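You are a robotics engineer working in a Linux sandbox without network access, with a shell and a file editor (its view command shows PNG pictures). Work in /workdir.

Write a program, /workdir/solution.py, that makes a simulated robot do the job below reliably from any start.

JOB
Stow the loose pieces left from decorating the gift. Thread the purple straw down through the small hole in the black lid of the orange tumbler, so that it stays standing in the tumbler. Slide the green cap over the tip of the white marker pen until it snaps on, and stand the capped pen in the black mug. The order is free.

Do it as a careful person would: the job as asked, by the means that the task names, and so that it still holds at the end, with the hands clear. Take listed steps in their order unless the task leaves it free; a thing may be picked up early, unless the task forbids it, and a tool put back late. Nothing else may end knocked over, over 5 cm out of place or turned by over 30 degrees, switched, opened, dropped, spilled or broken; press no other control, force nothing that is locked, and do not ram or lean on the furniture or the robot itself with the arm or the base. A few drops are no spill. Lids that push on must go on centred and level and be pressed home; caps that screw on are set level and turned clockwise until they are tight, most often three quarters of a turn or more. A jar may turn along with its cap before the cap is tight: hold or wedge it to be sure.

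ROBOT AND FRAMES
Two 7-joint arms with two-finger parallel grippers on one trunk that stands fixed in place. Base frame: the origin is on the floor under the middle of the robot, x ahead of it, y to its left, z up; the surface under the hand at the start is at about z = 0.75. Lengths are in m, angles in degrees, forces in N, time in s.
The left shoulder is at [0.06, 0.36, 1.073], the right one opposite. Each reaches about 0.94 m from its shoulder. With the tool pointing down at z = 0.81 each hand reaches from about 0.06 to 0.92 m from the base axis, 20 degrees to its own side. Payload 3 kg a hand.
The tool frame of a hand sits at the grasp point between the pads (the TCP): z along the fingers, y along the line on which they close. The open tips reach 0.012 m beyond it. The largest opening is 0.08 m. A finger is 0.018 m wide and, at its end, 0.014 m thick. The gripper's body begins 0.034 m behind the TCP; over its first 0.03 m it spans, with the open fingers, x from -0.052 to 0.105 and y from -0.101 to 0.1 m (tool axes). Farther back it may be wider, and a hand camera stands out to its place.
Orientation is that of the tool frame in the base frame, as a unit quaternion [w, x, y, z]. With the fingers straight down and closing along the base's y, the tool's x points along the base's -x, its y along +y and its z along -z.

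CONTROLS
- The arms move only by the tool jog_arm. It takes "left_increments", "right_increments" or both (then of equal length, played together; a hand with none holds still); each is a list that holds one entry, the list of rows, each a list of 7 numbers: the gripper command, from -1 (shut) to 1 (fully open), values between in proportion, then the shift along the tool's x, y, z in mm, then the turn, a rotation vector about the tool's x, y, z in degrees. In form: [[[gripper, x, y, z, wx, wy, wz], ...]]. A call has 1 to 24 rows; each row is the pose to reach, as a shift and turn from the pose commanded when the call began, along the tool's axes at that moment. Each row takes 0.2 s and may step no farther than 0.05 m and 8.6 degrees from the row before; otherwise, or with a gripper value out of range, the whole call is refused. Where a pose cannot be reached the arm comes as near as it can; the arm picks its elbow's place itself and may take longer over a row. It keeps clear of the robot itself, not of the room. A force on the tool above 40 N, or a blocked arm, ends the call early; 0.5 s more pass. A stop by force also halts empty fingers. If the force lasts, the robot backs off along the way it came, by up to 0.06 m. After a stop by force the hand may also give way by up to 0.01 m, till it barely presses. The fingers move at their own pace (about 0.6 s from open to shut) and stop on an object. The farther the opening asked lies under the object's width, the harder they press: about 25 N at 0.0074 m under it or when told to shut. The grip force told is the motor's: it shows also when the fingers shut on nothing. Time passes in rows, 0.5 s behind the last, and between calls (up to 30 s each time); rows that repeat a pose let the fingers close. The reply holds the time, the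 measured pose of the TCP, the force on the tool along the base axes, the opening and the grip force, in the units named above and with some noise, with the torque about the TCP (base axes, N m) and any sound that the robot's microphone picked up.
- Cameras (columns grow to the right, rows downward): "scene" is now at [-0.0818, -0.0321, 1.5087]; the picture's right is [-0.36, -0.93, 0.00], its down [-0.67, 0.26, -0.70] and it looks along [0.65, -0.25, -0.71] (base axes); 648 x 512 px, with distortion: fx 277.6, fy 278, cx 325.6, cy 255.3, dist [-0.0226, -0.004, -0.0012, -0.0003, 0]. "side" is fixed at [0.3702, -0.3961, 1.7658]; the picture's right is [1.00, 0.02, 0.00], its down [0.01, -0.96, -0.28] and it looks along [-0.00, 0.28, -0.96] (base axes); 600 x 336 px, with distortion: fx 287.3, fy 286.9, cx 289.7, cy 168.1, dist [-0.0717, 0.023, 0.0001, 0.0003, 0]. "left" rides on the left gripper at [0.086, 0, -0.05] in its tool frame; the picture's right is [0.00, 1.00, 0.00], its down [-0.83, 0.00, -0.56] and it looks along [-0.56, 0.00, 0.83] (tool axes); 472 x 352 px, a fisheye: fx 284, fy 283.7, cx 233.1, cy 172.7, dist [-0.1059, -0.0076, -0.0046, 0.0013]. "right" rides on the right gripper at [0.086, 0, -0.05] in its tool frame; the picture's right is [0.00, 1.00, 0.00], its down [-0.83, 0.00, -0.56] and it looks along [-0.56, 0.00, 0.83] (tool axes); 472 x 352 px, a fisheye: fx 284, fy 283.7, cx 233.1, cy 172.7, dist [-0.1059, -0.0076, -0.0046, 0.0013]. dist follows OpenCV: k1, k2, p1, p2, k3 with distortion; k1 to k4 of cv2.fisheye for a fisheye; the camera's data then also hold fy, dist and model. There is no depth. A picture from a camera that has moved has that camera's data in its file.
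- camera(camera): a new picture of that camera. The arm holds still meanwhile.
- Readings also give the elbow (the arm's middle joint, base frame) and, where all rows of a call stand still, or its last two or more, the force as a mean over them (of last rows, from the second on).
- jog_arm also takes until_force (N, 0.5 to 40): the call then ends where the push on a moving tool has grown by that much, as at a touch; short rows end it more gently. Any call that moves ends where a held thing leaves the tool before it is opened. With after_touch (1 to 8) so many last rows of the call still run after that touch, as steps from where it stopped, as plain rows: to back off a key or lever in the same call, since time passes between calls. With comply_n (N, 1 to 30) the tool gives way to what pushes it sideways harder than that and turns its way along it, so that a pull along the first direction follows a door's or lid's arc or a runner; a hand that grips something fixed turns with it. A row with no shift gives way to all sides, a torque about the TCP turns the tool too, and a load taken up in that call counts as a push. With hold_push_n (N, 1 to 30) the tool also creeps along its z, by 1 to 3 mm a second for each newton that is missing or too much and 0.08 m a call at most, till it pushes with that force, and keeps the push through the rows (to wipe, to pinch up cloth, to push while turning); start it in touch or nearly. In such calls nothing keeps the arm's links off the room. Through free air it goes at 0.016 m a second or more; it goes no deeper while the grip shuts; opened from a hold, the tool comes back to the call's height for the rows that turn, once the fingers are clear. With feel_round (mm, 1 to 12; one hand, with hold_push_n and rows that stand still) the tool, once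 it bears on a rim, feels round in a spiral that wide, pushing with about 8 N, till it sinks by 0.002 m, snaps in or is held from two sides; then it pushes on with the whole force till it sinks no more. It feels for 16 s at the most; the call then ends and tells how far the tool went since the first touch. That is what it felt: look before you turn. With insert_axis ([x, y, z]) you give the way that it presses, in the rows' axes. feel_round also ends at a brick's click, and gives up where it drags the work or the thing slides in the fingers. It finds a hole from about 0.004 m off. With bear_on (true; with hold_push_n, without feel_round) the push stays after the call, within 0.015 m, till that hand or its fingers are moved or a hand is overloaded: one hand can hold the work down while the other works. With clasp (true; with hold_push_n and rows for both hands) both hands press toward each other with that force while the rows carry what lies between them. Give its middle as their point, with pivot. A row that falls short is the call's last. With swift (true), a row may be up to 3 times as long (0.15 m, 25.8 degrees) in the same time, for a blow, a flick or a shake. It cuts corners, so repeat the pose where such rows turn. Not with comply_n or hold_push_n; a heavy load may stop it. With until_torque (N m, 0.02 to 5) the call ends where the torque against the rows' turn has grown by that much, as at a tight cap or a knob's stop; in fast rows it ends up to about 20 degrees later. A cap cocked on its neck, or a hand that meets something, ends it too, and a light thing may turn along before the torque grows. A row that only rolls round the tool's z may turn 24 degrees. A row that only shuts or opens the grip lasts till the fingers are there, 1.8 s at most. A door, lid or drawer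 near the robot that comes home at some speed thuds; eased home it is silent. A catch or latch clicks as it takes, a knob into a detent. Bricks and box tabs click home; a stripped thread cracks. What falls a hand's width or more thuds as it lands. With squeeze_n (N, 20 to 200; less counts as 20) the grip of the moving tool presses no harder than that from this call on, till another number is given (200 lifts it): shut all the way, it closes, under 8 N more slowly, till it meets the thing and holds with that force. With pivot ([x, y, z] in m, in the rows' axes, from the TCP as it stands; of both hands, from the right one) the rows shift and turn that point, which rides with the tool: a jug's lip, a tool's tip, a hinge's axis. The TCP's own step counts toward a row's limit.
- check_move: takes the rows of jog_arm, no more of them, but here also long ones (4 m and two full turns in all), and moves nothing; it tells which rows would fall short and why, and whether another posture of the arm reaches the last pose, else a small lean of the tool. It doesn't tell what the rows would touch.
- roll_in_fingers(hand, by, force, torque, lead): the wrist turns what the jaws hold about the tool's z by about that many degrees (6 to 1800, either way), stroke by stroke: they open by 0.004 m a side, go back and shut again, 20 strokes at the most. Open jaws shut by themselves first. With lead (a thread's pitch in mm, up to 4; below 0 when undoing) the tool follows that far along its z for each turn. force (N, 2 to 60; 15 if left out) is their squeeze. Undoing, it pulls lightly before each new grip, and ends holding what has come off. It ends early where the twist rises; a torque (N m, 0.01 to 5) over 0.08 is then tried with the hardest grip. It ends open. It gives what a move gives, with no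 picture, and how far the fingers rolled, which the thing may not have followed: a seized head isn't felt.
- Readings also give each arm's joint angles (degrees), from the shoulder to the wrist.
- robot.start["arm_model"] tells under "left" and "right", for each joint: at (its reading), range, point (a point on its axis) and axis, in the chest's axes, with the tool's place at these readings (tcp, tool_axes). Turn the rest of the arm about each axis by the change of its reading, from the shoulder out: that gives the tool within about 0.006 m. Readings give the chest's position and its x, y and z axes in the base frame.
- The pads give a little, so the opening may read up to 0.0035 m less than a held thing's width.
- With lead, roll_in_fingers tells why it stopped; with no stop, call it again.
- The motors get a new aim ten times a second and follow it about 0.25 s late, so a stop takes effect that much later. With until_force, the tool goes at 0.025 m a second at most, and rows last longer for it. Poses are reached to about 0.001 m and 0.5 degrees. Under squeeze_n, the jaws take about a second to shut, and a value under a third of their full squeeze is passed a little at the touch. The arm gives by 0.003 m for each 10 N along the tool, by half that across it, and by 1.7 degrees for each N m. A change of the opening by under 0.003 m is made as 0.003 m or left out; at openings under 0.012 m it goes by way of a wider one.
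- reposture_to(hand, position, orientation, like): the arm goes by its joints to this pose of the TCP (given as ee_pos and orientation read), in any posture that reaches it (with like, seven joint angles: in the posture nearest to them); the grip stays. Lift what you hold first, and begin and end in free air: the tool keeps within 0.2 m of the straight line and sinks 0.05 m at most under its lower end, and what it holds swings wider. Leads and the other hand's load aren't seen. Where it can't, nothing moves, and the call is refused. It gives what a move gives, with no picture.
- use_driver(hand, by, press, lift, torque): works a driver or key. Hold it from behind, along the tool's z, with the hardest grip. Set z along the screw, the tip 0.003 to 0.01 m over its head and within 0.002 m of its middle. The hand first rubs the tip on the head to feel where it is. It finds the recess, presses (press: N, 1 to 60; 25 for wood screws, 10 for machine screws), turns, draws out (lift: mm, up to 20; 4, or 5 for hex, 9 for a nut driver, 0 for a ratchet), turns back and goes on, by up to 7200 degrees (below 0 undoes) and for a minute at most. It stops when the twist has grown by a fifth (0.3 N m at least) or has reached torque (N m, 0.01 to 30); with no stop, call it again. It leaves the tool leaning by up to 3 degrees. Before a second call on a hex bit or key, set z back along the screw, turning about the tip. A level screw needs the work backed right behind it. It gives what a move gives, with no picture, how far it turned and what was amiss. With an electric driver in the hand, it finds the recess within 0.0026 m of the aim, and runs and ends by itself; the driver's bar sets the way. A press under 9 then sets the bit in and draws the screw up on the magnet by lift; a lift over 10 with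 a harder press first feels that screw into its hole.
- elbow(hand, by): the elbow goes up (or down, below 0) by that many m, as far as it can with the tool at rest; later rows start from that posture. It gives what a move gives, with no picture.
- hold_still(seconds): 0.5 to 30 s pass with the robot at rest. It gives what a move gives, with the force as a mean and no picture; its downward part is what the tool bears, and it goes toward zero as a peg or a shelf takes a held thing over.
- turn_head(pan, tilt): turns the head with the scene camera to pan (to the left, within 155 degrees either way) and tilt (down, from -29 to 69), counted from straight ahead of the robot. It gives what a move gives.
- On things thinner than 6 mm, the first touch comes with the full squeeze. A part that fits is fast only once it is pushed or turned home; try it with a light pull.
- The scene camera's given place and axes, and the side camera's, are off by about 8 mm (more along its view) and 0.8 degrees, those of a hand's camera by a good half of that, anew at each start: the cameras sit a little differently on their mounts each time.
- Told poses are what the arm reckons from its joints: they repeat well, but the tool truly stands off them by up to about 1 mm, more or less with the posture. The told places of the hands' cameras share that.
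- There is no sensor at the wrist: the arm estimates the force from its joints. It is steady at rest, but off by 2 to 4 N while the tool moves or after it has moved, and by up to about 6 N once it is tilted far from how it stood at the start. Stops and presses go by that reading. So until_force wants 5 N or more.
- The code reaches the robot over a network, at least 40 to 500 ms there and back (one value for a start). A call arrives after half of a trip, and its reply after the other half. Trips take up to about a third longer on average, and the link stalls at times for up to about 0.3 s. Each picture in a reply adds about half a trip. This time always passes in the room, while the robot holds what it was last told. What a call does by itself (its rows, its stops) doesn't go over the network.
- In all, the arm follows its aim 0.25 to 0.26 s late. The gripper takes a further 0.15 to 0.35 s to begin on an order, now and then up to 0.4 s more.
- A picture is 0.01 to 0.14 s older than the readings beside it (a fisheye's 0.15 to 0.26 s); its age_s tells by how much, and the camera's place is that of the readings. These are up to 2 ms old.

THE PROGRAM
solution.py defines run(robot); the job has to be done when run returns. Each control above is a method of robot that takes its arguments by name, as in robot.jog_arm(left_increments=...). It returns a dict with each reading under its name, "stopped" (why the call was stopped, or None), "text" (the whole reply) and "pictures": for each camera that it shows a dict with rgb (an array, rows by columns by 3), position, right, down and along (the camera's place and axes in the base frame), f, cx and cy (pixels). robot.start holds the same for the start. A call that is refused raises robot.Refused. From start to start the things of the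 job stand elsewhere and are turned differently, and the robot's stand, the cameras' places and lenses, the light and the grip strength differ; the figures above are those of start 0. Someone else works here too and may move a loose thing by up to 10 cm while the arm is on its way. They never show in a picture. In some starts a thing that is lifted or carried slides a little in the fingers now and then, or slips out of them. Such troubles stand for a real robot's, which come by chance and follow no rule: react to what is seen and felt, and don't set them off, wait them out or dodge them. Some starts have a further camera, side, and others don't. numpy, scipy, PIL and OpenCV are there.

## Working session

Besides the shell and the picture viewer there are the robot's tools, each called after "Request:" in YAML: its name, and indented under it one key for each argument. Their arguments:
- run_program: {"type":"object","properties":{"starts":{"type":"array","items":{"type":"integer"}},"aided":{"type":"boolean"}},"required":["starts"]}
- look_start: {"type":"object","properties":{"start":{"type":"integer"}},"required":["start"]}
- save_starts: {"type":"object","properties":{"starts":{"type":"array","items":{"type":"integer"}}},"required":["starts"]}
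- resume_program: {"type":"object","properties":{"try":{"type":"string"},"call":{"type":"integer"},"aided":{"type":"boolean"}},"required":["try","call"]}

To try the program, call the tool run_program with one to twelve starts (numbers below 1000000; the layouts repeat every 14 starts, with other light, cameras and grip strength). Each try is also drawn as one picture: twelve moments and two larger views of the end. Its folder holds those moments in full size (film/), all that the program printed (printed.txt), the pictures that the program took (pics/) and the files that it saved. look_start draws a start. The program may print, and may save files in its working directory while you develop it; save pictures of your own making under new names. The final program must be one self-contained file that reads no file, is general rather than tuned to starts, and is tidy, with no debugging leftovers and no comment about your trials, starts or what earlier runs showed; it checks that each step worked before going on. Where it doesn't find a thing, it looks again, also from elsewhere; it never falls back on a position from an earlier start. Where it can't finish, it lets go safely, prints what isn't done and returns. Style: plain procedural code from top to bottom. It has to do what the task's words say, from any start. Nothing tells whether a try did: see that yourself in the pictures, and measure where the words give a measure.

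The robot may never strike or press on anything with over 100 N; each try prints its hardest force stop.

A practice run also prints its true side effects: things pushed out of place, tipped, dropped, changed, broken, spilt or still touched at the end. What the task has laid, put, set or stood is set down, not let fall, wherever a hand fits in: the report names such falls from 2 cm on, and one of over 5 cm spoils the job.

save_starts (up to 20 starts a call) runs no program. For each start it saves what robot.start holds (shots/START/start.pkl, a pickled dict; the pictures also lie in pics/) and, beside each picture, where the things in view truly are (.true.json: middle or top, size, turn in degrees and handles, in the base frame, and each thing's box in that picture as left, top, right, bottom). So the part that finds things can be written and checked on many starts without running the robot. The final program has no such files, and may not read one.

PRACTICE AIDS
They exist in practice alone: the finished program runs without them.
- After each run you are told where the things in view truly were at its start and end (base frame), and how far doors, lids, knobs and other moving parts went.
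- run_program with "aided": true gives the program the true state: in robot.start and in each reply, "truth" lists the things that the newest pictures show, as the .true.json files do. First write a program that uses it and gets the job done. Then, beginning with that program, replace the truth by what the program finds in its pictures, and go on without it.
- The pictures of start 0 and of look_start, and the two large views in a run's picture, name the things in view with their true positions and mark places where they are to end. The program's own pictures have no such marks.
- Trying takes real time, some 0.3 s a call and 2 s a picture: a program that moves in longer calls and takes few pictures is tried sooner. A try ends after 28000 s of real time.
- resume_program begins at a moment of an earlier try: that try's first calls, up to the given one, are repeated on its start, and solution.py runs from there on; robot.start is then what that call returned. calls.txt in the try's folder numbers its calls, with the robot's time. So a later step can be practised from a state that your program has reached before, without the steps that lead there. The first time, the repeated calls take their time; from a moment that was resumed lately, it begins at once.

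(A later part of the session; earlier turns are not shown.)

```bash
cd /workdir && cat src/60_grasp.py
```

```text
# ------------------------------------------------- picking up and laying down

def length_of(thing):
    return SHAPES[thing["name"]][-1][1]


def reversed_rod(thing):
    return {**thing, "origin": point_on(thing, length_of(thing)), "axis": -thing["axis"]}


def placed(thing, position, frame):
    """A thing that is given in a tool's axes, in the base frame."""
    return {**thing, "origin": position + frame @ thing["origin"], "axis": frame @ thing["axis"]}


def between_pads(hand, thing):
    """The thing with the play that the hand's flat pads leave it."""
    position, frame = tool_pose(hand)
    return {**thing, "play": (position, frame, [0.005, 0.001, 0.005, 0.015, 0.06, 0.015]),
            "gripped": (position - thing["origin"]) @ thing["axis"]}


def in_hand(hand):
    return between_pads(hand, placed(state["held"][hand], *tool_pose(hand)))


def note_held(hand, thing):
    position, frame = tool_pose(hand)
    state["held"][hand] = {"name": thing["name"], "origin": frame.T @ (thing["origin"] - position), "axis": frame.T @ thing["axis"]}


def note_gripped(hand, thing):
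    """Notes a thing that the jaws have just shut on, and so drawn into their middle plane."""
    note_held(hand, thing)
    held = state["held"][hand]
    distance = -held["origin"] @ held["axis"]
    axis = unit(held["axis"] * [1, 0, 1])
    held.update(origin=point_on(held, distance) * [1, 0, 1] - distance * axis, axis=axis)


def obstruction(points, thing=None):
    """For each group of points, a cost for those that no recent picture shows with only cloth or the thing behind them."""
    doubtful = points[..., 0] > state["edge"] + 0.04
    for shot in state["views"]:
        clear = shot["clear"].copy()
        if thing:
            line = project(shot, point_on(thing, np.linspace(0, length_of(thing), 12)[:, None]))
            width = 2 * (SHAPES[thing["name"]][0][2] + 0.006) / pixel_size(shot, middle_of(thing))[0]
            cv2.polylines(clear, [np.int32(line[line[:, 0] > -100])], False, 1.0, int(width) + 1)
        doubtful[doubtful] = sample(clear, project(shot, points[doubtful])) < 0.5
    return 3 * np.sqrt(doubtful.sum(axis=-1))


def gripper_points(position, frame):
    """Points in the lower part of a gripper and its camera, with a little room to spare."""
    body = [(x, y) for x in np.linspace(-0.036, 0.036, 9) for y in np.linspace(-0.11, 0.11, 23)]
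    body += [(x, y) for x in (-0.055, -0.045, *np.linspace(0.05, 0.11, 7)) for y in np.linspace(-0.028, 0.028, 7)]
    fingers = [(x, side * y, 0.003) for x in (-0.01, 0, 0.01) for y in (0.018, 0.026, 0.033) for side in (1, -1)]
    return position + np.array([(x, y, z) for x, y in body for z in (-0.031, -0.045, -0.06, -0.09)] + fingers) @ frame.T


def effort(poses, thing=None):
    """For each (hand, position, frame): 0 if it is easy, more where the arm strains or something is in the way."""
    strain = []
    for hand, position, frame in poses:
        arm = position - 0.21 * frame[:, 2] - SHOULDER[hand]
        reach = np.hypot(arm[0], arm[1])
        joint = SIDE[hand] * (wrist_yaw(hand, position, frame)[1] - 180 - bearing(arm))
        overturn = max(joint - 119, -209 - joint)
        blocked = sum(np.linalg.norm(position - there) < 0.02 and abs(frame[:, 1] @ jaws) > 0.975 for there, jaws in state["blocked"])
        strain.append(30 * (ramp(reach, 0.315, 0.295) + ramp(reach, 0.76, 0.8) + ramp(overturn, 37, 47))
                      + ramp(reach, 0.37, 0.31) + 2 * ramp(reach, 0.7, 0.78) + ramp(overturn, -20, 30) + 10 * blocked)
    return np.array(strain) + obstruction(np.array([gripper_points(*pose[1:]) for pose in poses]), thing)


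def working_grasps(thing):
    """The grasps that the job can go on from, each as (cost, hand, position, frame, thing)."""
    name = thing["name"]
    if thing["axis"][2] < -0.9:
        return [(abs(yaw - 180) / 90, "left", point_on(thing, CAP_GRIP), down_frame(yaw), thing) for yaw in range(0, 360, 15)]
    if name == "straw":
        return [(0, "right", point_on(way, GRIP[name]) + 0.008 * UP, down_frame(bearing(way["axis"]), -7), way)
                for way in (thing, reversed_rod(thing))]
    return [((askew / 13) ** 2 + 100 * abs(shift), "right", point_on(thing, GRIP[name] + shift) + 0.004 * UP,
             down_frame(bearing(thing["axis"]) + askew), thing)
            for askew in range(-24, 25, 8) for shift in ((0, 0.008) if name == "pen" else (0,))]


def passing_grasps(thing):
    """Grasps that only serve to carry the thing to a better place."""
    if thing["axis"][2] < -0.9:
        return [(DETOUR, "right", point_on(thing, CAP_GRIP), down_frame(yaw), thing) for yaw in range(0, 360, 30)]
    end = PEN_SHOULDER if thing["name"] == "pen" else length_of(thing)
    return [(DETOUR + 20 * abs(distance - end / 2) + (turn / 13) ** 2, hand,
             point_on(thing, distance) * [1, 1, 0] + (TABLE + 0.012) * UP, down_frame(bearing(thing["axis"]) + way + turn), thing)
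            for hand in HANDS for distance in np.linspace(0.012, end - 0.012, 9) for way in (0, 180) for turn in (-16, 0, 16)]


def touch_down(robot, hand, position):
    """Comes down to just over the position, then creeps on till the fingertips or their load rest on the table."""
    if glide(robot, hand, position + 0.004 * UP, step=0.005, until_force=7):
        return state["aim"][hand][0][2] < position[2] + 0.007
    glide(robot, hand, position * [1, 1, 0] + (TABLE + 0.0113) * UP, step=0.001, until_force=7)
    return True


def first_in_reach(robot, poses, costs):
    """The index of the cheapest (hand, position, frame) that its arm can get to, with the other hand out of the way."""
    for index in np.argsort(costs)[:25]:
        hand, position, frame = poses[index]
        if costs[index] < 40:
            park(robot, OTHER[hand], position[1])
            if in_reach(robot, hand, position, frame):
                return index
    raise RuntimeError("there is no room for the hand")


def mouth_sorted(shot, cap):
    """A lying cap with its axis toward its mouth, which shows as a dark hole in the end that has it."""
    near = cap if (shot["place"] - middle_of(cap)) @ cap["axis"] > 0 else reversed_rod(cap)
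    line = point_on(near, CAP_LENGTH) + np.array([[-0.007], [-0.002], [0.002], [0.007]]) * np.cross(UP, near["axis"])
    green = sample(shot["rgb"][..., 1], project(shot, line))
    dprint("mouth", green)
    return {**(near if green[1:3].sum() < 0.75 * green[::3].sum() else reversed_rod(near)), "sorted": True}


def pick_up(robot, thing):
    """Takes the thing by the easiest grasp. Returns the hand and whether the job can go on from that grasp."""
    working = working_grasps(thing)
    grasps = working + passing_grasps(thing)
    poses = [grasp[1:4] for grasp in grasps]
    costs = effort(poses, thing) + [cost + 100 * holding(hand) for cost, hand, *_ in grasps]
    choice = first_in_reach(robot, poses, costs)
    _, hand, position, frame, thing = grasps[choice]
    dprint("grasp", thing["name"], hand, choice, len(working), position, bearing(frame[:, 0]), costs[choice], np.round(costs[:len(working)], 1))

    state["grip"][hand] = 0.036 / 0.04 - 1
    move(robot, hand, [position[0], position[1], TRAVEL_HEIGHT], frame)
    move(robot, hand, position + 0.085 * UP, step=0.025)
    shot = look_at_table(robot, hand)
    closer, = refine([shot], [on_table(thing)], (24, 12, 6, 3))
    dprint("closer", middle_of(closer) - middle_of(thing), closer["shares"])
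    expect(closer["shares"][0] > 0.45, f"the {thing['name']} has been moved")
    standing = thing["axis"][2] < -0.9
    if thing["name"] == "cap" and not standing and "sorted" not in thing:
        closer = mouth_sorted(shot, closer)
        if closer["axis"] @ thing["axis"] < 0:
            rise(robot, hand)
            return pick_up(robot, closer)
    turn = turn_onto(thing["axis"], closer["axis"])
    position, frame = closer["origin"] + turn @ (position - thing["origin"]), turn @ frame

    move(robot, hand, position + 0.075 * UP, frame)
    if standing:
        down = not glide(robot, hand, position, step=0.005, until_force=7)
    else:
        down = touch_down(robot, hand, position)
    if not down:
        state["blocked"].append((position, frame[:, 1]))
    expect(down, f"something is in the way to the {thing['name']}")
    set_gap(robot, hand, 0)
    note_gripped(hand, closer)
    if abs(finger_gap(hand) - 2 * SHAPES[thing["name"]][0][2] + 0.001) > 0.003:
        set_gap(robot, hand, 0.036)
    expect(holding(hand), f"the fingers missed the {thing['name']}")
    rise(robot, hand)
    return hand, choice < len(working)


def lay_down(robot, hand):
    """Sets the held thing down on bare cloth, where and how it is easy to take up again."""
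    held = state["held"][hand]
    upright = abs(held["axis"][2]) > 0.8
    pitch = 0 if upright else np.clip(np.degrees(np.arctan(held["axis"][2] / held["axis"][0])), -10, 25)
    hanging = max(0.012, *(down_frame(0, pitch)[2] @ -point_on(held, end) for end in (0, length_of(held))))
    here, facing = state["aim"][hand]
    poses = [(hand, np.array([state["edge"] + x, y, TABLE + hanging]), down_frame(yaw, pitch))
             for x in (0.08, 0.13, 0.18) for y in np.arange(-0.45, 0.46, 0.05) for yaw in range(0, 360, 30)
             if abs(y - np.clip(here[1], -0.3, 0.3)) < 0.3]
    laid = [placed(held, *pose[1:]) for pose in poses]
    lines = np.array([point_on(thing, np.linspace(-0.04, length_of(held) + 0.04, 20)[:, None]) for thing in laid])
    lines = lines * [1, 1, 0] + (TABLE + 0.012) * UP
    costs = effort(poses) + [5 * np.linalg.norm(position[:2] - here[:2]) + angle_between(frame[:, 0], facing[:, 0]) / 120
                             for _, position, frame in poses]
    costs += 30 * ramp(lines[..., 0].min(axis=1) - state["edge"], 0.06, 0.0)
    costs += 2 * obstruction(np.hstack([lines + 0.02 * heading(way) for way in (0, 90, 180, 270)]))
    again = [grasp for thing in laid for grasp in sorted(working_grasps(thing), key=lambda grasp: grasp[0])[:2]]
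    costs += (effort([grasp[1:4] for grasp in again]) + [grasp[0] for grasp in again]).reshape(-1, 2).min(axis=1)
    _, position, frame = poses[first_in_reach(robot, poses, costs - costs.min())]
    dprint("lay", held, position, bearing(frame[:, 0]), costs.min())

    rise(robot, hand)
    move(robot, hand, [position[0], position[1], max(TRAVEL_HEIGHT, state["aim"][hand][0][2])], frame)
    move(robot, hand, position + 0.09 * UP, step=0.025)
    if not touch_down(robot, hand, position) and state["aim"][hand][0][2] > position[2] + 0.02:
        state["blocked"].append((position, frame[:, 1]))
        raise RuntimeError(f"something is in the way of the {held['name']}")
    state["seen"][held["name"]] = middle_of(in_hand(hand))
    set_gap(robot, hand, 0.04)
    rise(robot, hand)


def fetch(robot, hand, name):
    """Gets the named thing into a grasp that the job can go on from, by way of a better place if need be."""
    for _ in range(3):
        taker, ready = pick_up(robot, find(robot, hand, name))
        if ready:
            return
        lay_down(robot, taker)
    raise RuntimeError(f"the {name} can't be gripped as it has to be")


def track(shots, hand):
    """A rough search for the held thing, in case it has slid or swung between the pads."""
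    thing = in_hand(hand)
    pivot, frame, _ = thing["play"]
    shape = [(0.0, 0.06, 0.004, "purple")] if thing["name"] == "straw" else SHAPES[thing["name"]]
    grid = np.meshgrid(np.arange(-45.0, 46), [-1.2, 0, 1.2], np.arange(-0.03, 0.031, 0.003), np.arange(-0.008, 0.009, 0.004))
    swing, skew, slide, shift = (values.reshape(-1, 1) for values in grid)
    sideways = np.cross(frame[:, 1], thing["axis"])
    turns = Rotation.from_rotvec(swing * frame[:, 1] + skew * sideways, degrees=True)
    origins = pivot + turns.apply(thing["origin"] - pivot + slide * thing["axis"] + shift * sideways)
    axes = turns.apply(thing["axis"])
    scores = sum(likeness(shot, shape, origins, axes) for shot in shots)
    best = np.argmax(scores - (np.abs(swing) / 400 + np.abs(skew) / 50 + 3 * np.abs(slide) + 6 * np.abs(shift))[:, 0])
    return between_pads(hand, {**thing, "origin": origins[best], "axis": axes[best]})


def sight_held(shot, hand):
    """How the hand's own camera sees the held thing: where it was, unless another pose fits clearly better."""
    kept, = refine([shot], [in_hand(hand)], (12, 6, 3))
    found, = refine([shot], [track([shot], hand)], (24, 12, 6, 3))
    dprint("sight", hand, kept["shares"], found["shares"], np.linalg.norm(kept["origin"] - found["origin"]))
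    thing = found if found["shares"][0] > kept["shares"][0] + 0.05 else kept
    expect(thing["shares"][0] > 0.3, f"the {thing['name']} can't be made out in the fingers")
    note_held(hand, thing)


def measure_held(robot):
    """Looks with both hands' cameras at how the things sit in the fingers."""
    shots = {hand: look(robot, hand) for hand in HANDS}
    holders = [hand for hand in HANDS if holding(hand)]
    for hand in holders:
        sight_held(shots[hand], hand)
    for hand, thing in zip(holders, refine(list(shots.values()), [in_hand(hand) for hand in holders], (16, 8, 4, 3))):
        note_held(hand, thing)
        dprint("held", hand, state["held"][hand], thing["shares"])


def steer(robot, hand, distance, place, direction=None, step=0.004, **options):
    """Brings the point at this distance along the held thing to a place, and the thing's axis to a direction."""
    thing, position = in_hand(hand), tool_pose(hand)[0]
    askew = direction is not None and angle_between(thing["axis"], direction) > 0.7
    turn = turn_onto(thing["axis"], direction) if askew else np.eye(3)
    shift = place - turn @ (point_on(thing, distance) - position) - position
    aim = state["aim"][hand]
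    stopped = glide(robot, hand, aim[0] + shift, turn @ aim[1], step, **options)
    expect(holding(hand), f"the {thing['name']} slipped out")
    return stopped


def line_up(robot, hand, distance, place, direction):
    """Steers till the arm's own readings put the point on the line through place along direction."""
    for _ in range(4):
        if np.linalg.norm(across(point_on(in_hand(hand), distance) - place, direction)) < 0.0004:
            break
        steer(robot, hand, distance, place, until_force=7)
```

```bash
cd /workdir && cat src/70_pen.py src/80_straw.py src/90_run.py
```

```text
# ----------------------------------------------------------------- the pen

def hold_out(robot, way):
    """The right hand holds its thing out toward the left one, slanting upward, beside the tumbler."""
    lid = state["seen"].get("lid", np.array([0.45, 0.0, LID_TOP]))
    place = np.array([np.clip(lid[0] - 0.02, 0.39, 0.47), np.clip(lid[1] + 0.2, 0.1, 0.3), TABLE + (0.2 if way > 0 else 0.23)])
    frame = frame_of([0, 1, -1], way * SLANT)
    park(robot, "left", place[1])
    rise(robot, "right")
    move(robot, "right", place + 0.03 * UP, frame)
    move(robot, "right", place, turn_onto(frame @ state["held"]["right"]["axis"], way * SLANT) @ frame)
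    move(robot, "left", place + 0.19 * SLANT, frame_of(-SLANT, [-1, 0, 0]))


def bring_cap(robot, distance, step=0.004, **options):
    """Puts the cap's mouth on the pen's axis, at this distance from the pen's tail."""
    pen = in_hand("right")
    stopped = steer(robot, "left", CAP_LENGTH, point_on(pen, distance), -pen["axis"], step, **options)
    expect(holding("right"), "the pen slipped out")
    return stopped


def mouth_offset():
    """Where the cap's mouth is: how far along the pen, and how far off its axis."""
    pen = in_hand("right")
    offset = point_on(in_hand("left"), CAP_LENGTH) - pen["origin"]
    return offset @ pen["axis"], np.linalg.norm(across(offset, pen["axis"]))


def room_between_hands():
    """The space left between the left gripper's body and the right one's camera once the cap is home."""
    pen, cap = state["held"]["right"], state["held"]["left"]
    body = PEN_SHOULDER + point_on(cap, CAP_LENGTH) @ cap["axis"] + 0.037
    return body - (np.array([0.105, 0, -0.055]) - pen["origin"]) @ pen["axis"]


def slide_cap_on(robot):
    """Both hands' cameras watch the joint, from two sides, while the cap goes over the nib and the neck."""
    expect(holding("left"), "the cap slipped out")
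    hold_out(robot, 1)
    measure_held(robot)
    dprint("room", room_between_hands())
    for hand, sound in (("left", abs(state["held"]["left"]["axis"][0]) < 0.35), ("right", room_between_hands() > 0.002)):
        if not sound:
            park(robot, "left")
            lay_down(robot, hand)
        expect(sound, "a part has slid too far in the fingers")
    bring_cap(robot, PEN_TIP + 0.02, step=0.015)
    bring_cap(robot, PEN_TIP + 0.005, until_force=8)
    measure_held(robot)
    dprint("mouth", mouth_offset())
    bring_cap(robot, PEN_TIP + 0.003, until_force=8)
    for _ in range(7):
        bring_cap(robot, PEN_NECK + 0.003, until_force=8)
        measure_held(robot)
        dprint("mouth", mouth_offset())
        if mouth_offset()[1] < 0.0015:
            pen = in_hand("right")
            line_up(robot, "left", CAP_LENGTH, point_on(pen, PEN_NECK + 0.002), pen["axis"])
            steer(robot, "left", CAP_LENGTH, point_on(pen, PEN_SHOULDER), step=0.002, until_force=8)
            dprint("pushed", mouth_offset())
            if mouth_offset()[0] < PEN_NECK - 0.01:
                state["capped"] = True
                return
    raise RuntimeError("the cap won't go over the pen's neck")


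def press_cap_home(robot):
    """Pushes the cap on in short steps till it is heard to snap."""
    for _ in range(6):
        if "snap" not in state["heard"]:
            glide(robot, "left", state["aim"]["left"][0] + 0.003 * in_hand("left")["axis"], step=0.001, until_force=14)
            expect(holding("left") and holding("right"), "a part slipped out")
    expect("snap" in state["heard"], "the cap didn't snap on")
    state["snapped"] = True


def leave_pen_to_left_hand(robot):
    state["held"]["left"]["name"] = "capped pen" if state["capped"] else "cap"
    set_gap(robot, "right", 0.04)
    back_off(robot, "right", 0.07)
    park(robot, "right")


def hand_over(robot):
    """The left hand takes the cap, with or without the pen in it, end on from the right hand."""
    state["grip"]["left"] = 0.034 / 0.04 - 1
    hold_out(robot, -1)
    for distance in (-0.06, -0.02):
        measure_held(robot)
        thing = in_hand("right")
        move(robot, "left", point_on(thing, distance), frame_of(thing["axis"], [-1, 0, 0]), step=0.015)
    measure_held(robot)
    thing = in_hand("right")
    move(robot, "left", point_on(thing, -0.015), frame_of(thing["axis"], [-1, 0, 0]))
    move(robot, "left", point_on(thing, CAP_GRIP), step=0.004, until_force=8)
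    set_gap(robot, "left", 0)
    note_gripped("left", thing)
    if finger_gap("left") < 0.014:
        set_gap(robot, "left", 0.034)
    expect(holding("left"), "the left hand missed the cap")
    if state["capped"] and not state["snapped"]:
        press_cap_home(robot)
    leave_pen_to_left_hand(robot)


def take_cap(robot):
    """A standing cap is taken from above; one that lies is picked up by the right hand and passed on."""
    if holding("right") and state["held"]["right"]["name"] == "pen":
        lay_down(robot, "right")
    if not holding("right"):
        fetch(robot, "left", "capped pen" if state["capped"] else "cap")
    if holding("right"):
        hand_over(robot)


def stands_in(shot, name, foot, radius, tilt):
    """How well a shot shows the top of the named thing, with its foot within radius of a place and leaning up to tilt."""
    grid = np.meshgrid(np.linspace(0, radius, 4), np.arange(0.0, 360, 30), np.linspace(0, tilt, 14), np.arange(0.0, 360, 8))
    off, off_way, lean, lean_way = (values.ravel() for values in grid)
    axes = heading(lean_way) * np.sin(np.radians(lean))[:, None] + UP * np.cos(np.radians(lean))[:, None]
    tops = foot + off[:, None] * heading(off_way) + axes * SHAPES[name][-1][1]
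    _, _, width, colour = SHAPES[name][0]
    return likeness(shot, [(0.0, 0.04, width, colour)], tops, -axes).max()


def pen_is_in_mug(robot):
    mug = state["seen"]["mug"]
    scores = []
    for aside in (0.07, -0.07):
        shot = hover(robot, "left", mug + [0, aside, 0], 0.38)
        scores.append(stands_in(shot, "capped pen", mug * [1, 1, 0] + MUG_FLOOR * UP, 0.028, 36))
    dprint("in mug", scores)
    return min(scores) > 0.7


def stand_pen_in_mug(robot):
    """Lowers the pen to the mug's floor, opens, and leaves sideways so that the pen can't come along."""
    if "mug" not in state["seen"]:
        find(robot, "left", "mug")
    for _ in range(5):
        mug = state["seen"]["mug"]
        poses = [("left", mug + 0.038 * UP, down_frame(yaw)) for yaw in (180, 160, 200, 135, 225, 110, 250)]
        frame = poses[np.argmin(effort(poses) + 0.5 * np.arange(len(poses)))][2]
        move(robot, "left", mug + 0.15 * UP, frame, step=0.03)
        shot = look(robot, "left")
        sight_held(shot, "left")
        match = spot(shot, "mug")
        dprint("mug", match.get("origin"), match["rating"], state["held"]["left"])
        if match["rating"] < 0.35:
            find(robot, "left", "mug")
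            continue
        state["seen"]["mug"] = match["origin"]
        if np.linalg.norm(match["origin"] - mug) < 0.015:
            break
    else:
        raise RuntimeError("the mug doesn't stay in view")
    centre = state["seen"]["mug"] * [1, 1, 0]
    steer(robot, "left", CAPPED_LENGTH, centre + (MUG_RIM + 0.015) * UP, -UP)
    touched = steer(robot, "left", CAPPED_LENGTH, centre + (MUG_FLOOR - 0.008) * UP, step=0.005, until_force=7)
    dprint("tail", point_on(in_hand("left"), CAPPED_LENGTH), touched)
    expect(touched and point_on(in_hand("left"), CAPPED_LENGTH)[2] < MUG_FLOOR + 0.012, "the pen didn't reach the mug's floor")
    set_gap(robot, "left", 0.06)
    position, frame = state["aim"]["left"]
    move(robot, "left", position + 0.065 * frame[:, 0], step=0.008)
    rise(robot, "left")


def stow_pen(robot):
    survey(robot, ["lid", "mug"] + (["capped pen"] if state["capped"] else ["cap", "pen"]))
    if not holding("left"):
        if state["snapped"] and not holding("right") and "mug" in state["seen"] and pen_is_in_mug(robot):
            return
        take_cap(robot)
    if not state["snapped"]:
        if not holding("right"):
            fetch(robot, "right", "pen")
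        slide_cap_on(robot)
        press_cap_home(robot)
        leave_pen_to_left_hand(robot)
    stand_pen_in_mug(robot)
    expect(pen_is_in_mug(robot), "the pen isn't in the mug")


# --------------------------------------------------------------- the straw

def view_lid(robot, way):
    """The left hand's camera looks at the lid from this side, from above and well clear of the straw."""
    hole = state["seen"]["lid"]
    glide(robot, "left", *viewing_pose(hole + 0.02 * UP, hole + 0.18 * UP + 0.21 * heading(way)))
    return look(robot, "left")


def straw_is_in_tumbler(robot, ways):
    scores = []
    for way in ways:
        shot = view_lid(robot, way)
        lid = spot(shot, "lid")
        foot = lid["origin"] * [1, 1, 0] + TUMBLER_FLOOR * UP if lid["rating"] > 0.4 else None
        scores.append(0 if foot is None else stands_in(shot, "straw", foot, 0.004, 3))
    dprint("in tumbler", scores)
    return min(scores) > 0.6


def hold_straw_upright(robot):
    """Carries the straw over the tumbler, hanging from the level right hand. Returns the way that the hand points."""
    hole = state["seen"]["lid"]
    yaw = next((yaw for yaw in (90, 105) if np.linalg.norm((hole - 0.22 * heading(yaw) - SHOULDER["right"])[:2]) > 0.31), 120)
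    park(robot, "left")
    move(robot, "right", [max(hole[0], 0.42), hole[1] - 0.28, TABLE + 0.3], down_frame(yaw))
    move(robot, "right", hole - 0.15 * heading(yaw) + 0.25 * UP, down_frame(yaw, 83))
    steer(robot, "right", 0.0, hole + 0.035 * UP, UP, step=0.025)
    return yaw


def measure_straw(shots):
    """Fits the straw and the lid together in both shots. Returns how far the tip is from over the hole."""
    lid = max((spot(shot, "lid") for shot in shots), key=lambda match: match["rating"])
    expect(lid["rating"] > 0.4, "the lid isn't in view")
    straw, lid = refine(shots, [track(shots, "right"), on_table(lid)], (10, 5, 3, 3))
    dprint("straw", straw["origin"], straw["axis"], straw["shares"], "lid", lid["origin"], lid["shares"], lid["rating"])
    state["seen"]["lid"] = lid["origin"]
    expect(straw["shares"].min() > 0.15, "the straw isn't in view")
    note_held("right", straw)
    return np.linalg.norm((straw["origin"] - lid["origin"])[:2])


def thread_straw(robot, ways):
    """Lines the tip up over the hole from two sides, and goes down once it is seen to have gone in."""
    for _ in range(8):
        ways.reverse()
        off = measure_straw([view_lid(robot, way) for way in ways])
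        hole, straw = state["seen"]["lid"], in_hand("right")
        if off > 0.002 or angle_between(straw["axis"], UP) > 1.2 or straw["origin"][2] > hole[2] + 0.015:
            steer(robot, "right", 0.0, hole + 0.025 * UP, UP, step=0.01) if off > 0.008 else None
            steer(robot, "right", 0.0, hole + 0.009 * UP, UP, until_force=7)
            continue
        steer(robot, "right", 0.0, hole + 0.004 * UP, step=0.002, until_force=7)
        line_up(robot, "right", 0.0, hole + 0.004 * UP, UP)
        dprint("tip", in_hand("right")["origin"] - hole)
        blocked = steer(robot, "right", 0.0, hole - 0.014 * UP, step=0.0015, until_force=6)
        if not blocked and straw_passes_hole(robot):
            return
        steer(robot, "right", 0.0, in_hand("right")["origin"] * [1, 1, 0] + (hole[2] + 0.012) * UP)
    raise RuntimeError("the straw won't go into the hole")


def straw_passes_hole(robot):
    shot = look(robot, "left")
    hole = state["seen"]["lid"]
    straw, lid = refine([shot], [in_hand("right"), on_table({"name": "lid", "origin": hole, "axis": UP})], (12, 6, 3))
    crossing = point_on(straw, (hole[2] - straw["origin"][2]) / straw["axis"][2])
    sideways = unit(np.cross(UP, hole - shot["place"]))
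    dprint("passes", (crossing - lid["origin"]) @ sideways, lid["origin"] - hole, straw["shares"], lid["shares"])
    return (straw["shares"][0] > 0.12 and lid["shares"][0] > 0.4 and abs((crossing - lid["origin"]) @ sideways) < 0.003
            and np.linalg.norm(lid["origin"] - hole) < 0.01)


def lower_straw(robot):
    """Down to the tumbler's floor, or as far as the gripper stays clear of the lid; then the hand opens and leaves."""
    hole = state["seen"]["lid"] * [1, 1, 0]
    steer(robot, "right", 0.0, hole + (LID_TOP - 0.08) * UP, step=0.005, until_force=7)
    expect(straw_passes_hole(robot), "the straw is not in the hole")
    lowest = in_hand("right")["origin"][2] - (tool_pose("right")[0][2] - LID_TOP - 0.031)
    steer(robot, "right", 0.0, hole + max(TUMBLER_FLOOR, lowest) * UP, step=0.005, until_force=7)
    dprint("bottom", in_hand("right")["origin"], lowest)
    expect(in_hand("right")["origin"][2] < TUMBLER_FLOOR + 0.04, "the straw is stuck")
    set_gap(robot, "right", 0.024)
    back_off(robot, "right", 0.07)
    rise(robot, "right", TABLE + 0.3)


def stow_straw(robot):
    ways = [70, 130]
    untwist(robot, "right")
    survey(robot, ["lid", "straw"])
    if not holding("right"):
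        find(robot, "left", "lid")
        if state["threaded"] and straw_is_in_tumbler(robot, ways):
            return
        fetch(robot, "right", "straw")
    yaw = hold_straw_upright(robot)
    ways = [yaw - 20, yaw + 40]
    thread_straw(robot, ways)
    state["threaded"] = True
    lower_straw(robot)
    expect(straw_is_in_tumbler(robot, ways[::-1]), "the straw doesn't stand in the tumbler")


# ----------------------------------------------------------------- the job

def untwist(robot, hand):
    """Brings an arm whose elbow has swung far round back to its usual posture, at its own side."""
    park(robot, hand)
    joints = state["reading"][hand + "_joint angles"]
    if max(abs(joints[0]), abs(joints[2])) > 35:
        position, frame = state["aim"][hand]
        x, y, z, w = Rotation.from_matrix(frame).as_quat()
        try:
            state["reading"] = robot.reposture_to(hand=hand, position=[float(value) for value in position],
                                                  orientation=[float(value) for value in (w, x, y, z)],
                                                  like=[0, -15, 0, 145, 0, 50, 0])
        except robot.Refused:
            state["reading"] = robot.elbow(hand=hand, by=0.2)
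        state["aim"][hand] = tool_pose(hand)


def regroup(robot):
    """After a setback: notes what was lost, takes the hands apart, and lifts them straight up."""
    state["reading"] = robot.hold_still(seconds=1)
    for hand in HANDS:
        if state["grip"][hand] == -1 and not holding(hand):
            state["seen"][state["held"][hand]["name"]] = tool_pose(hand)[0]
            set_gap(robot, hand, 0.04)
    together = np.linalg.norm(tool_pose("left")[0] - tool_pose("right")[0]) < 0.2
    if together and holding("left") and holding("right") and state["snapped"]:
        leave_pen_to_left_hand(robot)
    elif together and not (holding("right") and state["held"]["right"]["name"] == "straw"):
        state["capped"] = state["snapped"] or (state["capped"] and not holding("left"))
        back_off(robot, "left", 0.08)
    if holding("right") and state["held"]["right"]["name"] == "straw" and abs(in_hand("right")["axis"][2]) > 0.8:
        rise(robot, "right", TABLE + 0.45)
    for hand in HANDS:
        rise(robot, hand, TABLE + 0.3)
    for hand in sorted(HANDS, key=lambda which: -SIDE[which] * state["aim"][which][0][1]):
        untwist(robot, hand)


def attempt(robot, step):
    """Runs a step. Tells whether it went through, and prints why if it didn't."""
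    try:
        step(robot)
        return True
    except (RuntimeError, robot.Refused) as trouble:
        print("Setback:", trouble)
        return False


def get_ready(robot):
    for hand in HANDS:
        calibrate(robot, hand)


def empty_hands(robot):
    for hand in HANDS:
        if holding(hand):
            lay_down(robot, hand)


def withdraw(robot):
    for hand in HANDS:
        rise(robot, hand, TABLE + 0.3)
        park(robot, hand)


def run(robot):
    state.update(reading=robot.start, heard="", views=[], blocked=[], seen={}, held={}, edge=0.25,
                 capped=False, snapped=False, threaded=False,
                 grip={hand: 1.0 for hand in HANDS}, mount={hand: np.zeros(6) for hand in HANDS})
    state["aim"] = {hand: tool_pose(hand) for hand in HANDS}
    attempt(robot, get_ready)
    for job, failure in ((stow_pen, "the capped pen is not in the mug"), (stow_straw, "the straw is not in the tumbler")):
        for _ in range(TRIES):
            if attempt(robot, job):
                break
            attempt(robot, regroup)
        else:
            print("Not done:", failure)
            attempt(robot, empty_hands)
    attempt(robot, withdraw)
```

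```bash
cd /workdir && cat src/dev.py src/s_drop.py src/s_case.py lg.sh lv.sh ed.py build.sh; ls runs | tail -20
```

```text
# ---- dev only
import pickle as _pk, time as _t, builtins as _b
_log=open('log.txt','w')
def dprint(*a):
    _b.print(*a,file=_log,flush=True)
class _Proxy:
    def __init__(s,r):
        s.r=r; s.start=r.start; s.Refused=r.Refused; s.calls=[('start',{},r.start)]; s.n=0
    def __getattr__(s,name):
        f=getattr(s.r,name)
        def g(**kw):
            r=f(**kw)
            s.calls.append((name,kw,r))
            if name!='check_move': s.n+=1
            if name=='jog_arm':
                h='left' if 'left_increments' in kw else 'right'
                extra={k:str(v)[:60] for k,v in r.items() if not k.startswith(('left_','right_','chest','head','text','pictures','truth','clock','stopped in')) and 'joints allow' not in k and v is not None}
                dprint(f"  #{s.n} {r['clock']}",h[0],len(kw[h+'_increments'][0]),r[h+'_ee_pos'],'F',r[h+'_wrist_force'],'gap',r[h+'_finger_gap'],np.round(r[h+'_joint angles']).astype(int),{k:v for k,v in kw.items() if 'incr' not in k} or '',extra or '')
            elif name=='camera':
                dprint(f'  #{s.n} camera',kw['camera'],'idx',len(s.calls)-1,[(t['name'][-4:],t['centre'],t['yaw'],t['tilt']) for t in r.get('truth',[]) if t['name'] in('marker pen','marker cap','straw')] or '')
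            elif name=='check_move':
                dprint('  check',r['text'][:150])
            else: dprint(f'  #{s.n}',name,kw,r.get('right_joint angles'))
            return r
        return g
_run=run
def run(robot):
    np.set_printoptions(precision=4,suppress=True,linewidth=200)
    globals()['print']=lambda *a:(dprint(*a),_b.print(*a))
    p=_Proxy(robot)
    try: _run(p)
    finally: _pk.dump(p.calls,open('calls.pkl','wb'))


# ---- dev: let go of things at chosen moments
_plain=_run
def _let_go(robot,hand):
    dprint("*** LET GO",hand,tool_pose(hand)[0])
    set_gap(robot,hand,0.035); set_gap(robot,hand,0)
def _hook(name,hand,before,when=lambda *a:True):
    f=globals()[name]; done=[]
    def g(robot,*a,**k):
        if before and not done and when(*a): done.append(1); _let_go(robot,hand)
        r=f(robot,*a,**k)
        if not before and not done and when(*a): done.append(1); _let_go(robot,hand)
        return r
    globals()[name]=g
def _run(robot):
    for case in SCENES[int(abs(robot.start["left_ee_pos"][0])*1e4+abs(robot.start["right_ee_pos"][1])*1e4)%len(SCENES)]:
        dprint("*** CASE",case)
        if case=="cap": _hook("fetch","left",False,lambda h,n:n=="cap")
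        if case=="cap2": _hook("hold_out","left",False)
        if case=="pen": _hook("fetch","right",False,lambda h,n:n=="pen")
        if case=="pen2": _hook("hold_out","right",False)
        if case=="capped": _hook("leave_pen_to_left_hand","left",False)
        if case=="straw": _hook("fetch","right",False,lambda h,n:n=="straw")
        if case=="straw2": _hook("hold_straw_upright","right",False)
    _plain(robot)
SCENES=[["cap","straw"],["capped","straw2"]]
#!/bin/bash
# lg.sh run : notes only
grep -v '^  #\|^  check' runs/$1/log.txt | sed "s/array(//g; s/np.float64//g; s/'name': //g; s/'play.*'shares'/ sh/" | cut -c1-${2:-230}
#!/bin/bash
# lv.sh run from to : compact full log between call numbers
awk -v a=$2 -v b=$3 '/^  #[0-9]+/{n=substr($1,2)+0} n>=a&&n<=b' runs/$1/log.txt | sed "s/array(//g; s/np.float64//g; s/'name': //g; s/'play.*'shares'/ sh/; s/stopped in row/row/; s/{'until_force': /{uf /; s/  */ /g; s/, /,/g; s/,*.stops so far.: .[^}]*N.//" | cut -c1-${4:-190}
def sub(p,a,b):
    p='src/'+p; s=open(p).read(); assert s.count(a)==1,(p,a,s.count(a)); open(p,'w').write(s.replace(a,b))
def redo(p,name,new):
    """replace the whole top-level function"""
    import re
    p='src/'+p; s=open(p).read(); a=s.index('def '+name+'(')
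    m=re.search(r'\n\n\n(def |# ---)',s[a:]); b=a+m.start() if m else len(s.rstrip('\n'))
    open(p,'w').write(s[:a]+new.strip('\n')+s[b:] if new else s[:a]+s[b:].lstrip('\n'))
#!/bin/bash
cd /workdir; cat src/[1-9]*.py src/dev.py "$@" > solution.py && python3 -c "import solution"
008_start24
008_start25
009_start2
009_start3
010_start0
010_start1
010_start10
010_start2
010_start4
010_start6
010_start7
010_start9
011_start14
011_start17
011_start22
011_start26
012_start10
012_start2
012_start4
012_start7
```

```bash
cd /workdir && for s in 2 4 7 10; do echo "=== $s"; ./lg.sh 012_start$s 170 | grep -v "^sight\|^held\|^mouth" | head -70; done
```

```text
=== 2
*** CASE capped
*** CASE straw2
grasp cap left 12 24 [0.4172 0.259  0.788 ] 180.0 4.242640687119286 [15.4  6.1  8.4 14.6 20.3 20.4 17.2 11.6  8.   7.2  5.5  4.4  4.2  4.4  6.3 13.2 19.4 19.6 17.  12.4  
closer [-0.0001  0.0002  0.    ] [0.9545]
grasp pen right 71 14 [0.3999 0.1833 0.762 ] -105.23810094044823 8.147792899408284 [12.9 16.2 15.4 17.7 16.7 19.2 16.3 17.1 15.6 17.  17.5 16.7 15.1 13.2]
closer [-0.0004 -0.0004  0.    ] [0.8752]
lay {'pen', 'origin': [ 0.0122, -0.    ,  0.004 ]), 'axis': [-1.,  0.,  0.])} [0.362 0.3   0.762] -120.00000000000001 5.669642011705243
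grasp pen right 6 14 [0.3718 0.3176 0.7625] 60.009040455951066 1.1459788586392368 [ 4.6  5.6  2.7  3.7  1.5  2.5  1.1  2.1  1.5  2.5 33.7 34.7 21.4 22.2]
closer [-0.0013  0.0019 -0.0003] [0.9513]
room 0.034879866668474285
pushed ((0.08889493882860532), (0.0004650062543921594))
*** LET GO left [0.43   0.2712 1.0118]
Setback: the capped pen can't be made out in the fingers
in mug [np.float32(0.002649188), np.float32(0.015904631)]
grasp capped pen right 3 7 [0.4022 0.1191 0.7627] 73.72079459939525 0.20519945214474433 [20.6  6.7  0.4  0.2  1.4  2.4  4.2]
closer [-0.0003  0.0018 -0.0001] [0.9783]
mug [0.5592 0.2251 0.8452] 0.685221915792309 {'capped pen', 'origin': [ 0.0039, -0.0001, -0.0139]), 'axis': [-0.0155,  0.0014,  0.9999])}
tail [0.5593 0.2249 0.7619] the force on the tool changed by as much as was asked
in mug [np.float32(0.9998121), np.float32(0.98022544)]
grasp straw left 30 2 [ 0.37   -0.2623  0.762 ] 73.08845296958273 6.0 [31.   6.6]
closer [-0.0018 -0.0022  0.    ] [0.8611]
lay {'straw', 'origin': [0.1147, 0.    , 0.0084]), 'axis': [-1., -0., -0.])} [ 0.462 -0.2    0.762] 119.99999999999999 0.9599438385768446
grasp straw right 1 2 [ 0.5081 -0.278   0.762 ] -60.03013721710128 0.0 [14.7  0. ]
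closer [-0.0006 -0.0006 -0.    ] [1.]
*** LET GO right [ 0.4495 -0.0118  1.1629]
straw [ 0.4476 -0.0007  0.9259] [ 0.008  -0.0085  0.9999] [0.2275 0.3121] lid [0.4487 0.0001 0.9273] [0.8411 0.9599] 0.8793909629321953
Setback: the straw slipped out
Setback: the straw is nowhere to be seen
Setback: the straw is nowhere to be seen
Setback: the straw is nowhere to be seen
Setback: the straw is nowhere to be seen
Setback: the straw is nowhere to be seen
Not done: the straw is not in the tumbler
=== 4
*** CASE capped
*** CASE straw2
grasp cap left 12 24 [0.3656 0.2589 0.788 ] 180.0 0.8015432891804805 [21.3 22.8 16.2  5.3  9.5 16.7 23.8 23.7 18.7  8.   6.3  6.2  0.8  4.   4.1  4.3  8.2 16.3 24.  24.5 
closer [0.0006 0.0008 0.    ] [0.9119]
grasp pen right 6 14 [0.3453 0.2044 0.7625] 90.90058075006303 1.0 [ 3.4  4.2  1.6  2.4 14.2 16.   1.   1.8  1.3  2.1  2.3  3.1  4.   4.8]
closer [ 0.0038  0.0029 -0.0002] [0.9358]
Setback: the right hand couldn't rise (the held thing left the tool)
grasp pen right 4 14 [0.347  0.1915 0.7625] 71.97990109858785 0.38812503601936194 [ 3.4  4.2  1.5  2.3  0.4  1.2 20.6 22.   1.4  2.2  2.5  3.3  4.2  5. ]
closer [ 0.0047  0.003  -0.0002] [0.9138]
room 0.018686566813351846
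pushed ((0.08854075317860531), (0.00029636959352739563))
*** LET GO left [0.3892 0.2591 1.0067]
Setback: the capped pen can't be made out in the fingers
in mug [np.float32(0.38811192), np.float32(0.0)]
grasp capped pen right 3 7 [0.4123 0.1414 0.7627] 90.09237640365967 0.9163009304137961 [11.4  4.7  1.4  0.9  1.1  2.1  9. ]
closer [ 0.0003  0.0026 -0.    ] [0.8918]
mug [0.5032 0.2846 0.845 ] 0.4783248565737494 {'capped pen', 'origin': [ 0.0058, -0.    , -0.0109]), 'axis': [-0.0329,  0.0028,  0.9995])}
tail [0.504  0.2847 0.7602] the force on the tool changed by as much as was asked
in mug [np.float32(1.0), np.float32(1.0)]
grasp straw left 27 2 [ 0.3921 -0.2394  0.762 ] -151.27016854989043 6.0 [31.  16.2]
closer [0.0061 0.0011 0.0001] [0.8611]
lay {'straw', 'origin': [-0.1146,  0.    ,  0.0087]), 'axis': [1.    , 0.    , 0.0049])} [ 0.405 -0.3    0.762] -59.99999999999999 10.647361280407186
grasp straw right 1 2 [ 0.4462 -0.3828  0.762 ] -59.86689567618676 0.0 [0.8 0. ]
closer [ 0.0065  0.0003 -0.    ] [0.9167]
*** LET GO right [ 0.3992 -0.0107  1.1644]
straw [ 0.4014 -0.0183  0.967 ] [-0.0135  0.0369  0.9992] [0.1094 0.0938] lid [ 0.4002 -0.0002  0.9267] [0.8475 0.9545] 0.8779625751236539
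Setback: the straw isn't in view
grasp straw left 24 2 [ 0.4125 -0.1355  0.762 ] -33.1073845623164 6.515000000000001 [25.1 14.7]
closer [ 0.0052  0.0007 -0.    ] [0.9266]
lay {'straw', 'origin': [ 0.0851, -0.    ,  0.0152]), 'axis': [-0.9998,  0.    , -0.0195])} [ 0.355  -0.2     0.7636] 119.99999999999999 1.7313225680808142
Setback: something is in the way of the straw
grasp straw right 1 2 [ 0.4142 -0.3141  0.7619] -60.08393831701606 0.03801017465047778 [8. 0.]
closer [ 0.0064  0.0006 -0.    ] [0.9028]
straw [0.3989 0.0081 0.9532] [ 0.0052 -0.0403  0.9992] [0.6562 0.7031] lid [0.3999 0.0001 0.9268] [0.8311 0.9403] 0.8860645097829041
straw [ 0.3989 -0.0001  0.9347] [-0.0037  0.0033  1.    ] [0.8125 0.7344] lid [0.4    0.0002 0.9268] [0.9722 0.8678] 0.9289343489540948
tip [ 0.0003 -0.0002  0.0038]
passes -4.789180954641984e-05 [ 0.0002  0.     -0.    ] [0.7812] [0.849]
passes -0.0010826182829420969 [ 0.0002 -0.     -0.    ] [0.5625] [0.8614]
bottom [0.399  0.0008 0.7541] 0.7459195855338309
in tumbler [np.float32(0.74742764), np.float32(0.7471571)]
=== 7
*** CASE cap
*** CASE straw
grasp cap left 13 24 [0.368  0.2083 0.788 ] -165.00000000000003 0.6108026911536861 [23.9 23.3 18.8  7.9  7.8 18.3 25.4 24.7 21.  11.8  6.   6.6  3.4  0.6  3.8  3.9  6.3 1
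closer [-0.0009  0.0011  0.    ] [0.9348]
*** LET GO left [0.367  0.2099 0.9898]
grasp pen right 10 14 [0.3499 0.1552 0.7625] 106.85453805237076 2.210328840864417 [ 8.6  7.2  6.8  5.4 11.9 13.9  6.2  4.8  4.2  6.3  2.2  9.   6.9 12.7]
closer [ 0.0001 -0.0003 -0.    ] [0.9292]
Setback: the cap slipped out
lay {'pen', 'origin': [-0.0364, -0.    ,  0.0052]), 'axis': [1.   , 0.   , 0.002])} [ 0.411 -0.25   0.762] 150.0 0.6056024516290348
grasp cap left 12 24 [0.3669 0.2082 0.788 ] 180.0 0.45920070367821053 [23.  23.7 18.8  7.2  7.  17.2 24.9 24.1 20.6 10.4  0.8  0.6  0.5  0.6  0.8  1.   6.3 16.9 25.2 25.1
closer [-0.0003  0.0012 -0.    ] [1.]
grasp pen right 6 14 [ 0.4121 -0.2487  0.7625] 149.973814809844 0.012713120895194163 [3.4 4.3 1.5 2.4 0.4 1.3 0.  0.9 0.4 1.3 1.5 2.4 3.4 4.3]
closer [ 0.0005 -0.0012 -0.    ] [0.9489]
room 0.023495208030243242
Setback: the pen slipped out
grasp pen right 6 14 [ 0.4131 -0.2477  0.7625] 149.61323981547073 0.0 [3.4 4.3 1.5 2.4 0.4 1.3 0.  0.9 0.4 1.3 1.5 2.4 3.4 4.3]
closer [-0.0004 -0.0001  0.    ] [0.9366]
room 0.024672032026206825
pushed ((0.08856213052272001), (0.00071437031263996))
mug [0.5041 0.2161 0.845 ] 0.5756683670557462 {'capped pen', 'origin': [-0.0034,  0.    , -0.0067]), 'axis': [-0.0028,  0.0006,  1.    ])}
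tail [0.5039 0.2163 0.7577] the force on the tool changed by as much as was asked
in mug [np.float32(1.0), np.float32(1.0)]
grasp straw right 1 2 [ 0.4195 -0.3279  0.762 ] -13.989077281069266 0.0 [31.  0.]
closer [-0.0001  0.0016 -0.0001] [1.]
Setback: the fingers missed the straw
grasp straw right 1 2 [ 0.4203 -0.3271  0.762 ] -13.880979588187701 0.0 [31.  0.]
closer [ 0.0001  0.0012 -0.0001] [0.9985]
*** LET GO right [ 0.4197 -0.3265  0.9901]
Setback: the straw slipped out
grasp straw right 1 2 [ 0.4369 -0.3318  0.762 ] -13.68563778666382 0.0 [31.  0.]
closer [-0.0175  0.0065 -0.    ] [0.9981]
straw [ 0.4003 -0.0423  0.9572] [ 0.0016 -0.0448  0.999 ] [0.7419 0.7419] lid [ 0.3999 -0.0504  0.9272] [0.7605 0.9306] 0.886958116458522
straw [ 0.3997 -0.0504  0.9352] [-0.0022 -0.0041  1.    ] [0.8438 0.7969] lid [ 0.3998 -0.0505  0.9272] [0.9444 0.8277] 0.9417384266853333
tip [-0.     -0.0001  0.0041]
passes 0.00010019555928472132 [ 0.0007 -0.0007  0.0001] [0.8871] [0.8737]
passes -0.00023339985517430333 [ 0.0006 -0.0007  0.0001] [0.5645] [0.8357]
bottom [ 0.3996 -0.0504  0.7546] 0.7508958020784632
in tumbler [np.float32(0.7467212), np.float32(0.74719185)]
=== 10
*** CASE cap
*** CASE straw
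grasp cap left 12 24 [0.4659 0.2086 0.788 ] 180.0 4.242640687119286 [24.8 14.6  7.7 21.6 29.6 32.9 28.  19.6  9.2  7.2  7.   5.4  4.2  4.4  6.3 20.4 28.8 32.3 28.2 20.4 1
closer [0.0002 0.0014 0.    ] [0.8696]
*** LET GO left [0.4658 0.2097 0.9907]
grasp pen right 71 14 [0.4501 0.1317 0.762 ] -105.24550915229209 8.147792899408284 [15.9 21.  19.5 23.1 22.2 25.2 24.9 26.6 26.5 27.5 26.6 26.7 25.4 26. ]
closer [0.0006 0.0011 0.    ] [0.9154]
lay {'pen', 'origin': [0.0124, 0.    , 0.0039]), 'axis': [-1.    ,  0.    , -0.0029])} [ 0.41  -0.15   0.762] 90.0 3.2384973170391285
grasp pen right 6 14 [ 0.4086 -0.1713  0.7625] -90.59165193037116 0.0 [ 3.4  4.2  1.5  2.3  0.4  1.2  0.   0.8  0.4  1.2  1.5  2.3 11.3  4.2]
closer [0.0005 0.0011 0.    ] [0.9224]
Setback: the fingers missed the pen
grasp cap left 11 7 [0.5019 0.2088 0.762 ] 179.4642726744088 24.964993995195197 [46.9 42.4 38.7 36.1 36.1 39.  42.7]
closer [0.0014 0.0015 0.    ] [0.9783]
Setback: something is in the way to the cap
grasp cap left 10 7 [0.5023 0.2089 0.762 ] 163.19820004278168 26.479786894603482 [46.7 42.1 38.1 35.9 36.1 38.7 42.6]
closer [0.0008 0.0016 0.    ] [0.9783]
Setback: something is in the way to the cap
grasp cap left 12 7 [0.5022 0.2084 0.762 ] -164.49682379651233 29.58512256724984 [46.8 42.5 38.4 35.7 35.9 38.8 42.4]
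closer [0.0013 0.0017 0.    ] [1.]
Setback: something is in the way to the cap
grasp cap left 11 7 [0.5022 0.2093 0.762 ] 178.92943006790668 33.978239349298846 [46.8 42.2 38.9 35.6 35.5 38.5 42.3]
closer [0.001  0.0014 0.    ] [0.9565]
Setback: something is in the way to the cap
grasp cap right 3 7 [0.527  0.2095 0.7627] -0.3919355657690205 34.85348766833871 [46.3 41.7 37.9 34.9 35.2 38.1 41.8]
closer [0. 0. 0.] [0.]
Setback: the cap has been moved
Not done: the capped pen is not in the mug
grasp straw right 1 2 [ 0.5841 -0.4513  0.762 ] -30.045463842707242 3.0 [5.7 3. ]
closer [ 0.0003  0.0015 -0.    ] [1.]
*** LET GO right [ 0.5845 -0.4503  0.9905]
Setback: the straw slipped out
grasp straw right 1 2 [ 0.5824 -0.4495  0.762 ] -30.126867805600977 0.0 [6.5 0. ]
closer [ 0.0004  0.0016 -0.    ] [1.]
straw [ 0.4983 -0.0517  0.9552] [-0.0054 -0.0021  1.    ] [0.7031 0.7188] lid [ 0.4997 -0.0501  0.9266] [0.848  0.9722] 0.9720974581109153
straw [ 0.4998 -0.0502  0.9353] [-0.0053 -0.0037  1.    ] [0.8125 0.7969] lid [ 0.4995 -0.0502  0.9265] [0.9722 0.8528] 0.9317129436466429
tip [-0.0008  0.      0.0044]
passes -0.0002694950304158543 [-0.0002 -0.     -0.0001] [0.8438] [0.8445]
passes 2.5250275992766226e-05 [-0.0002  0.     -0.0001] [0.6094] [0.8529]
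bottom [ 0.5002 -0.0497  0.754 ] 0.7482841572391147
in tumbler [np.float32(0.73445505), np.float32(0.7363226)]
```

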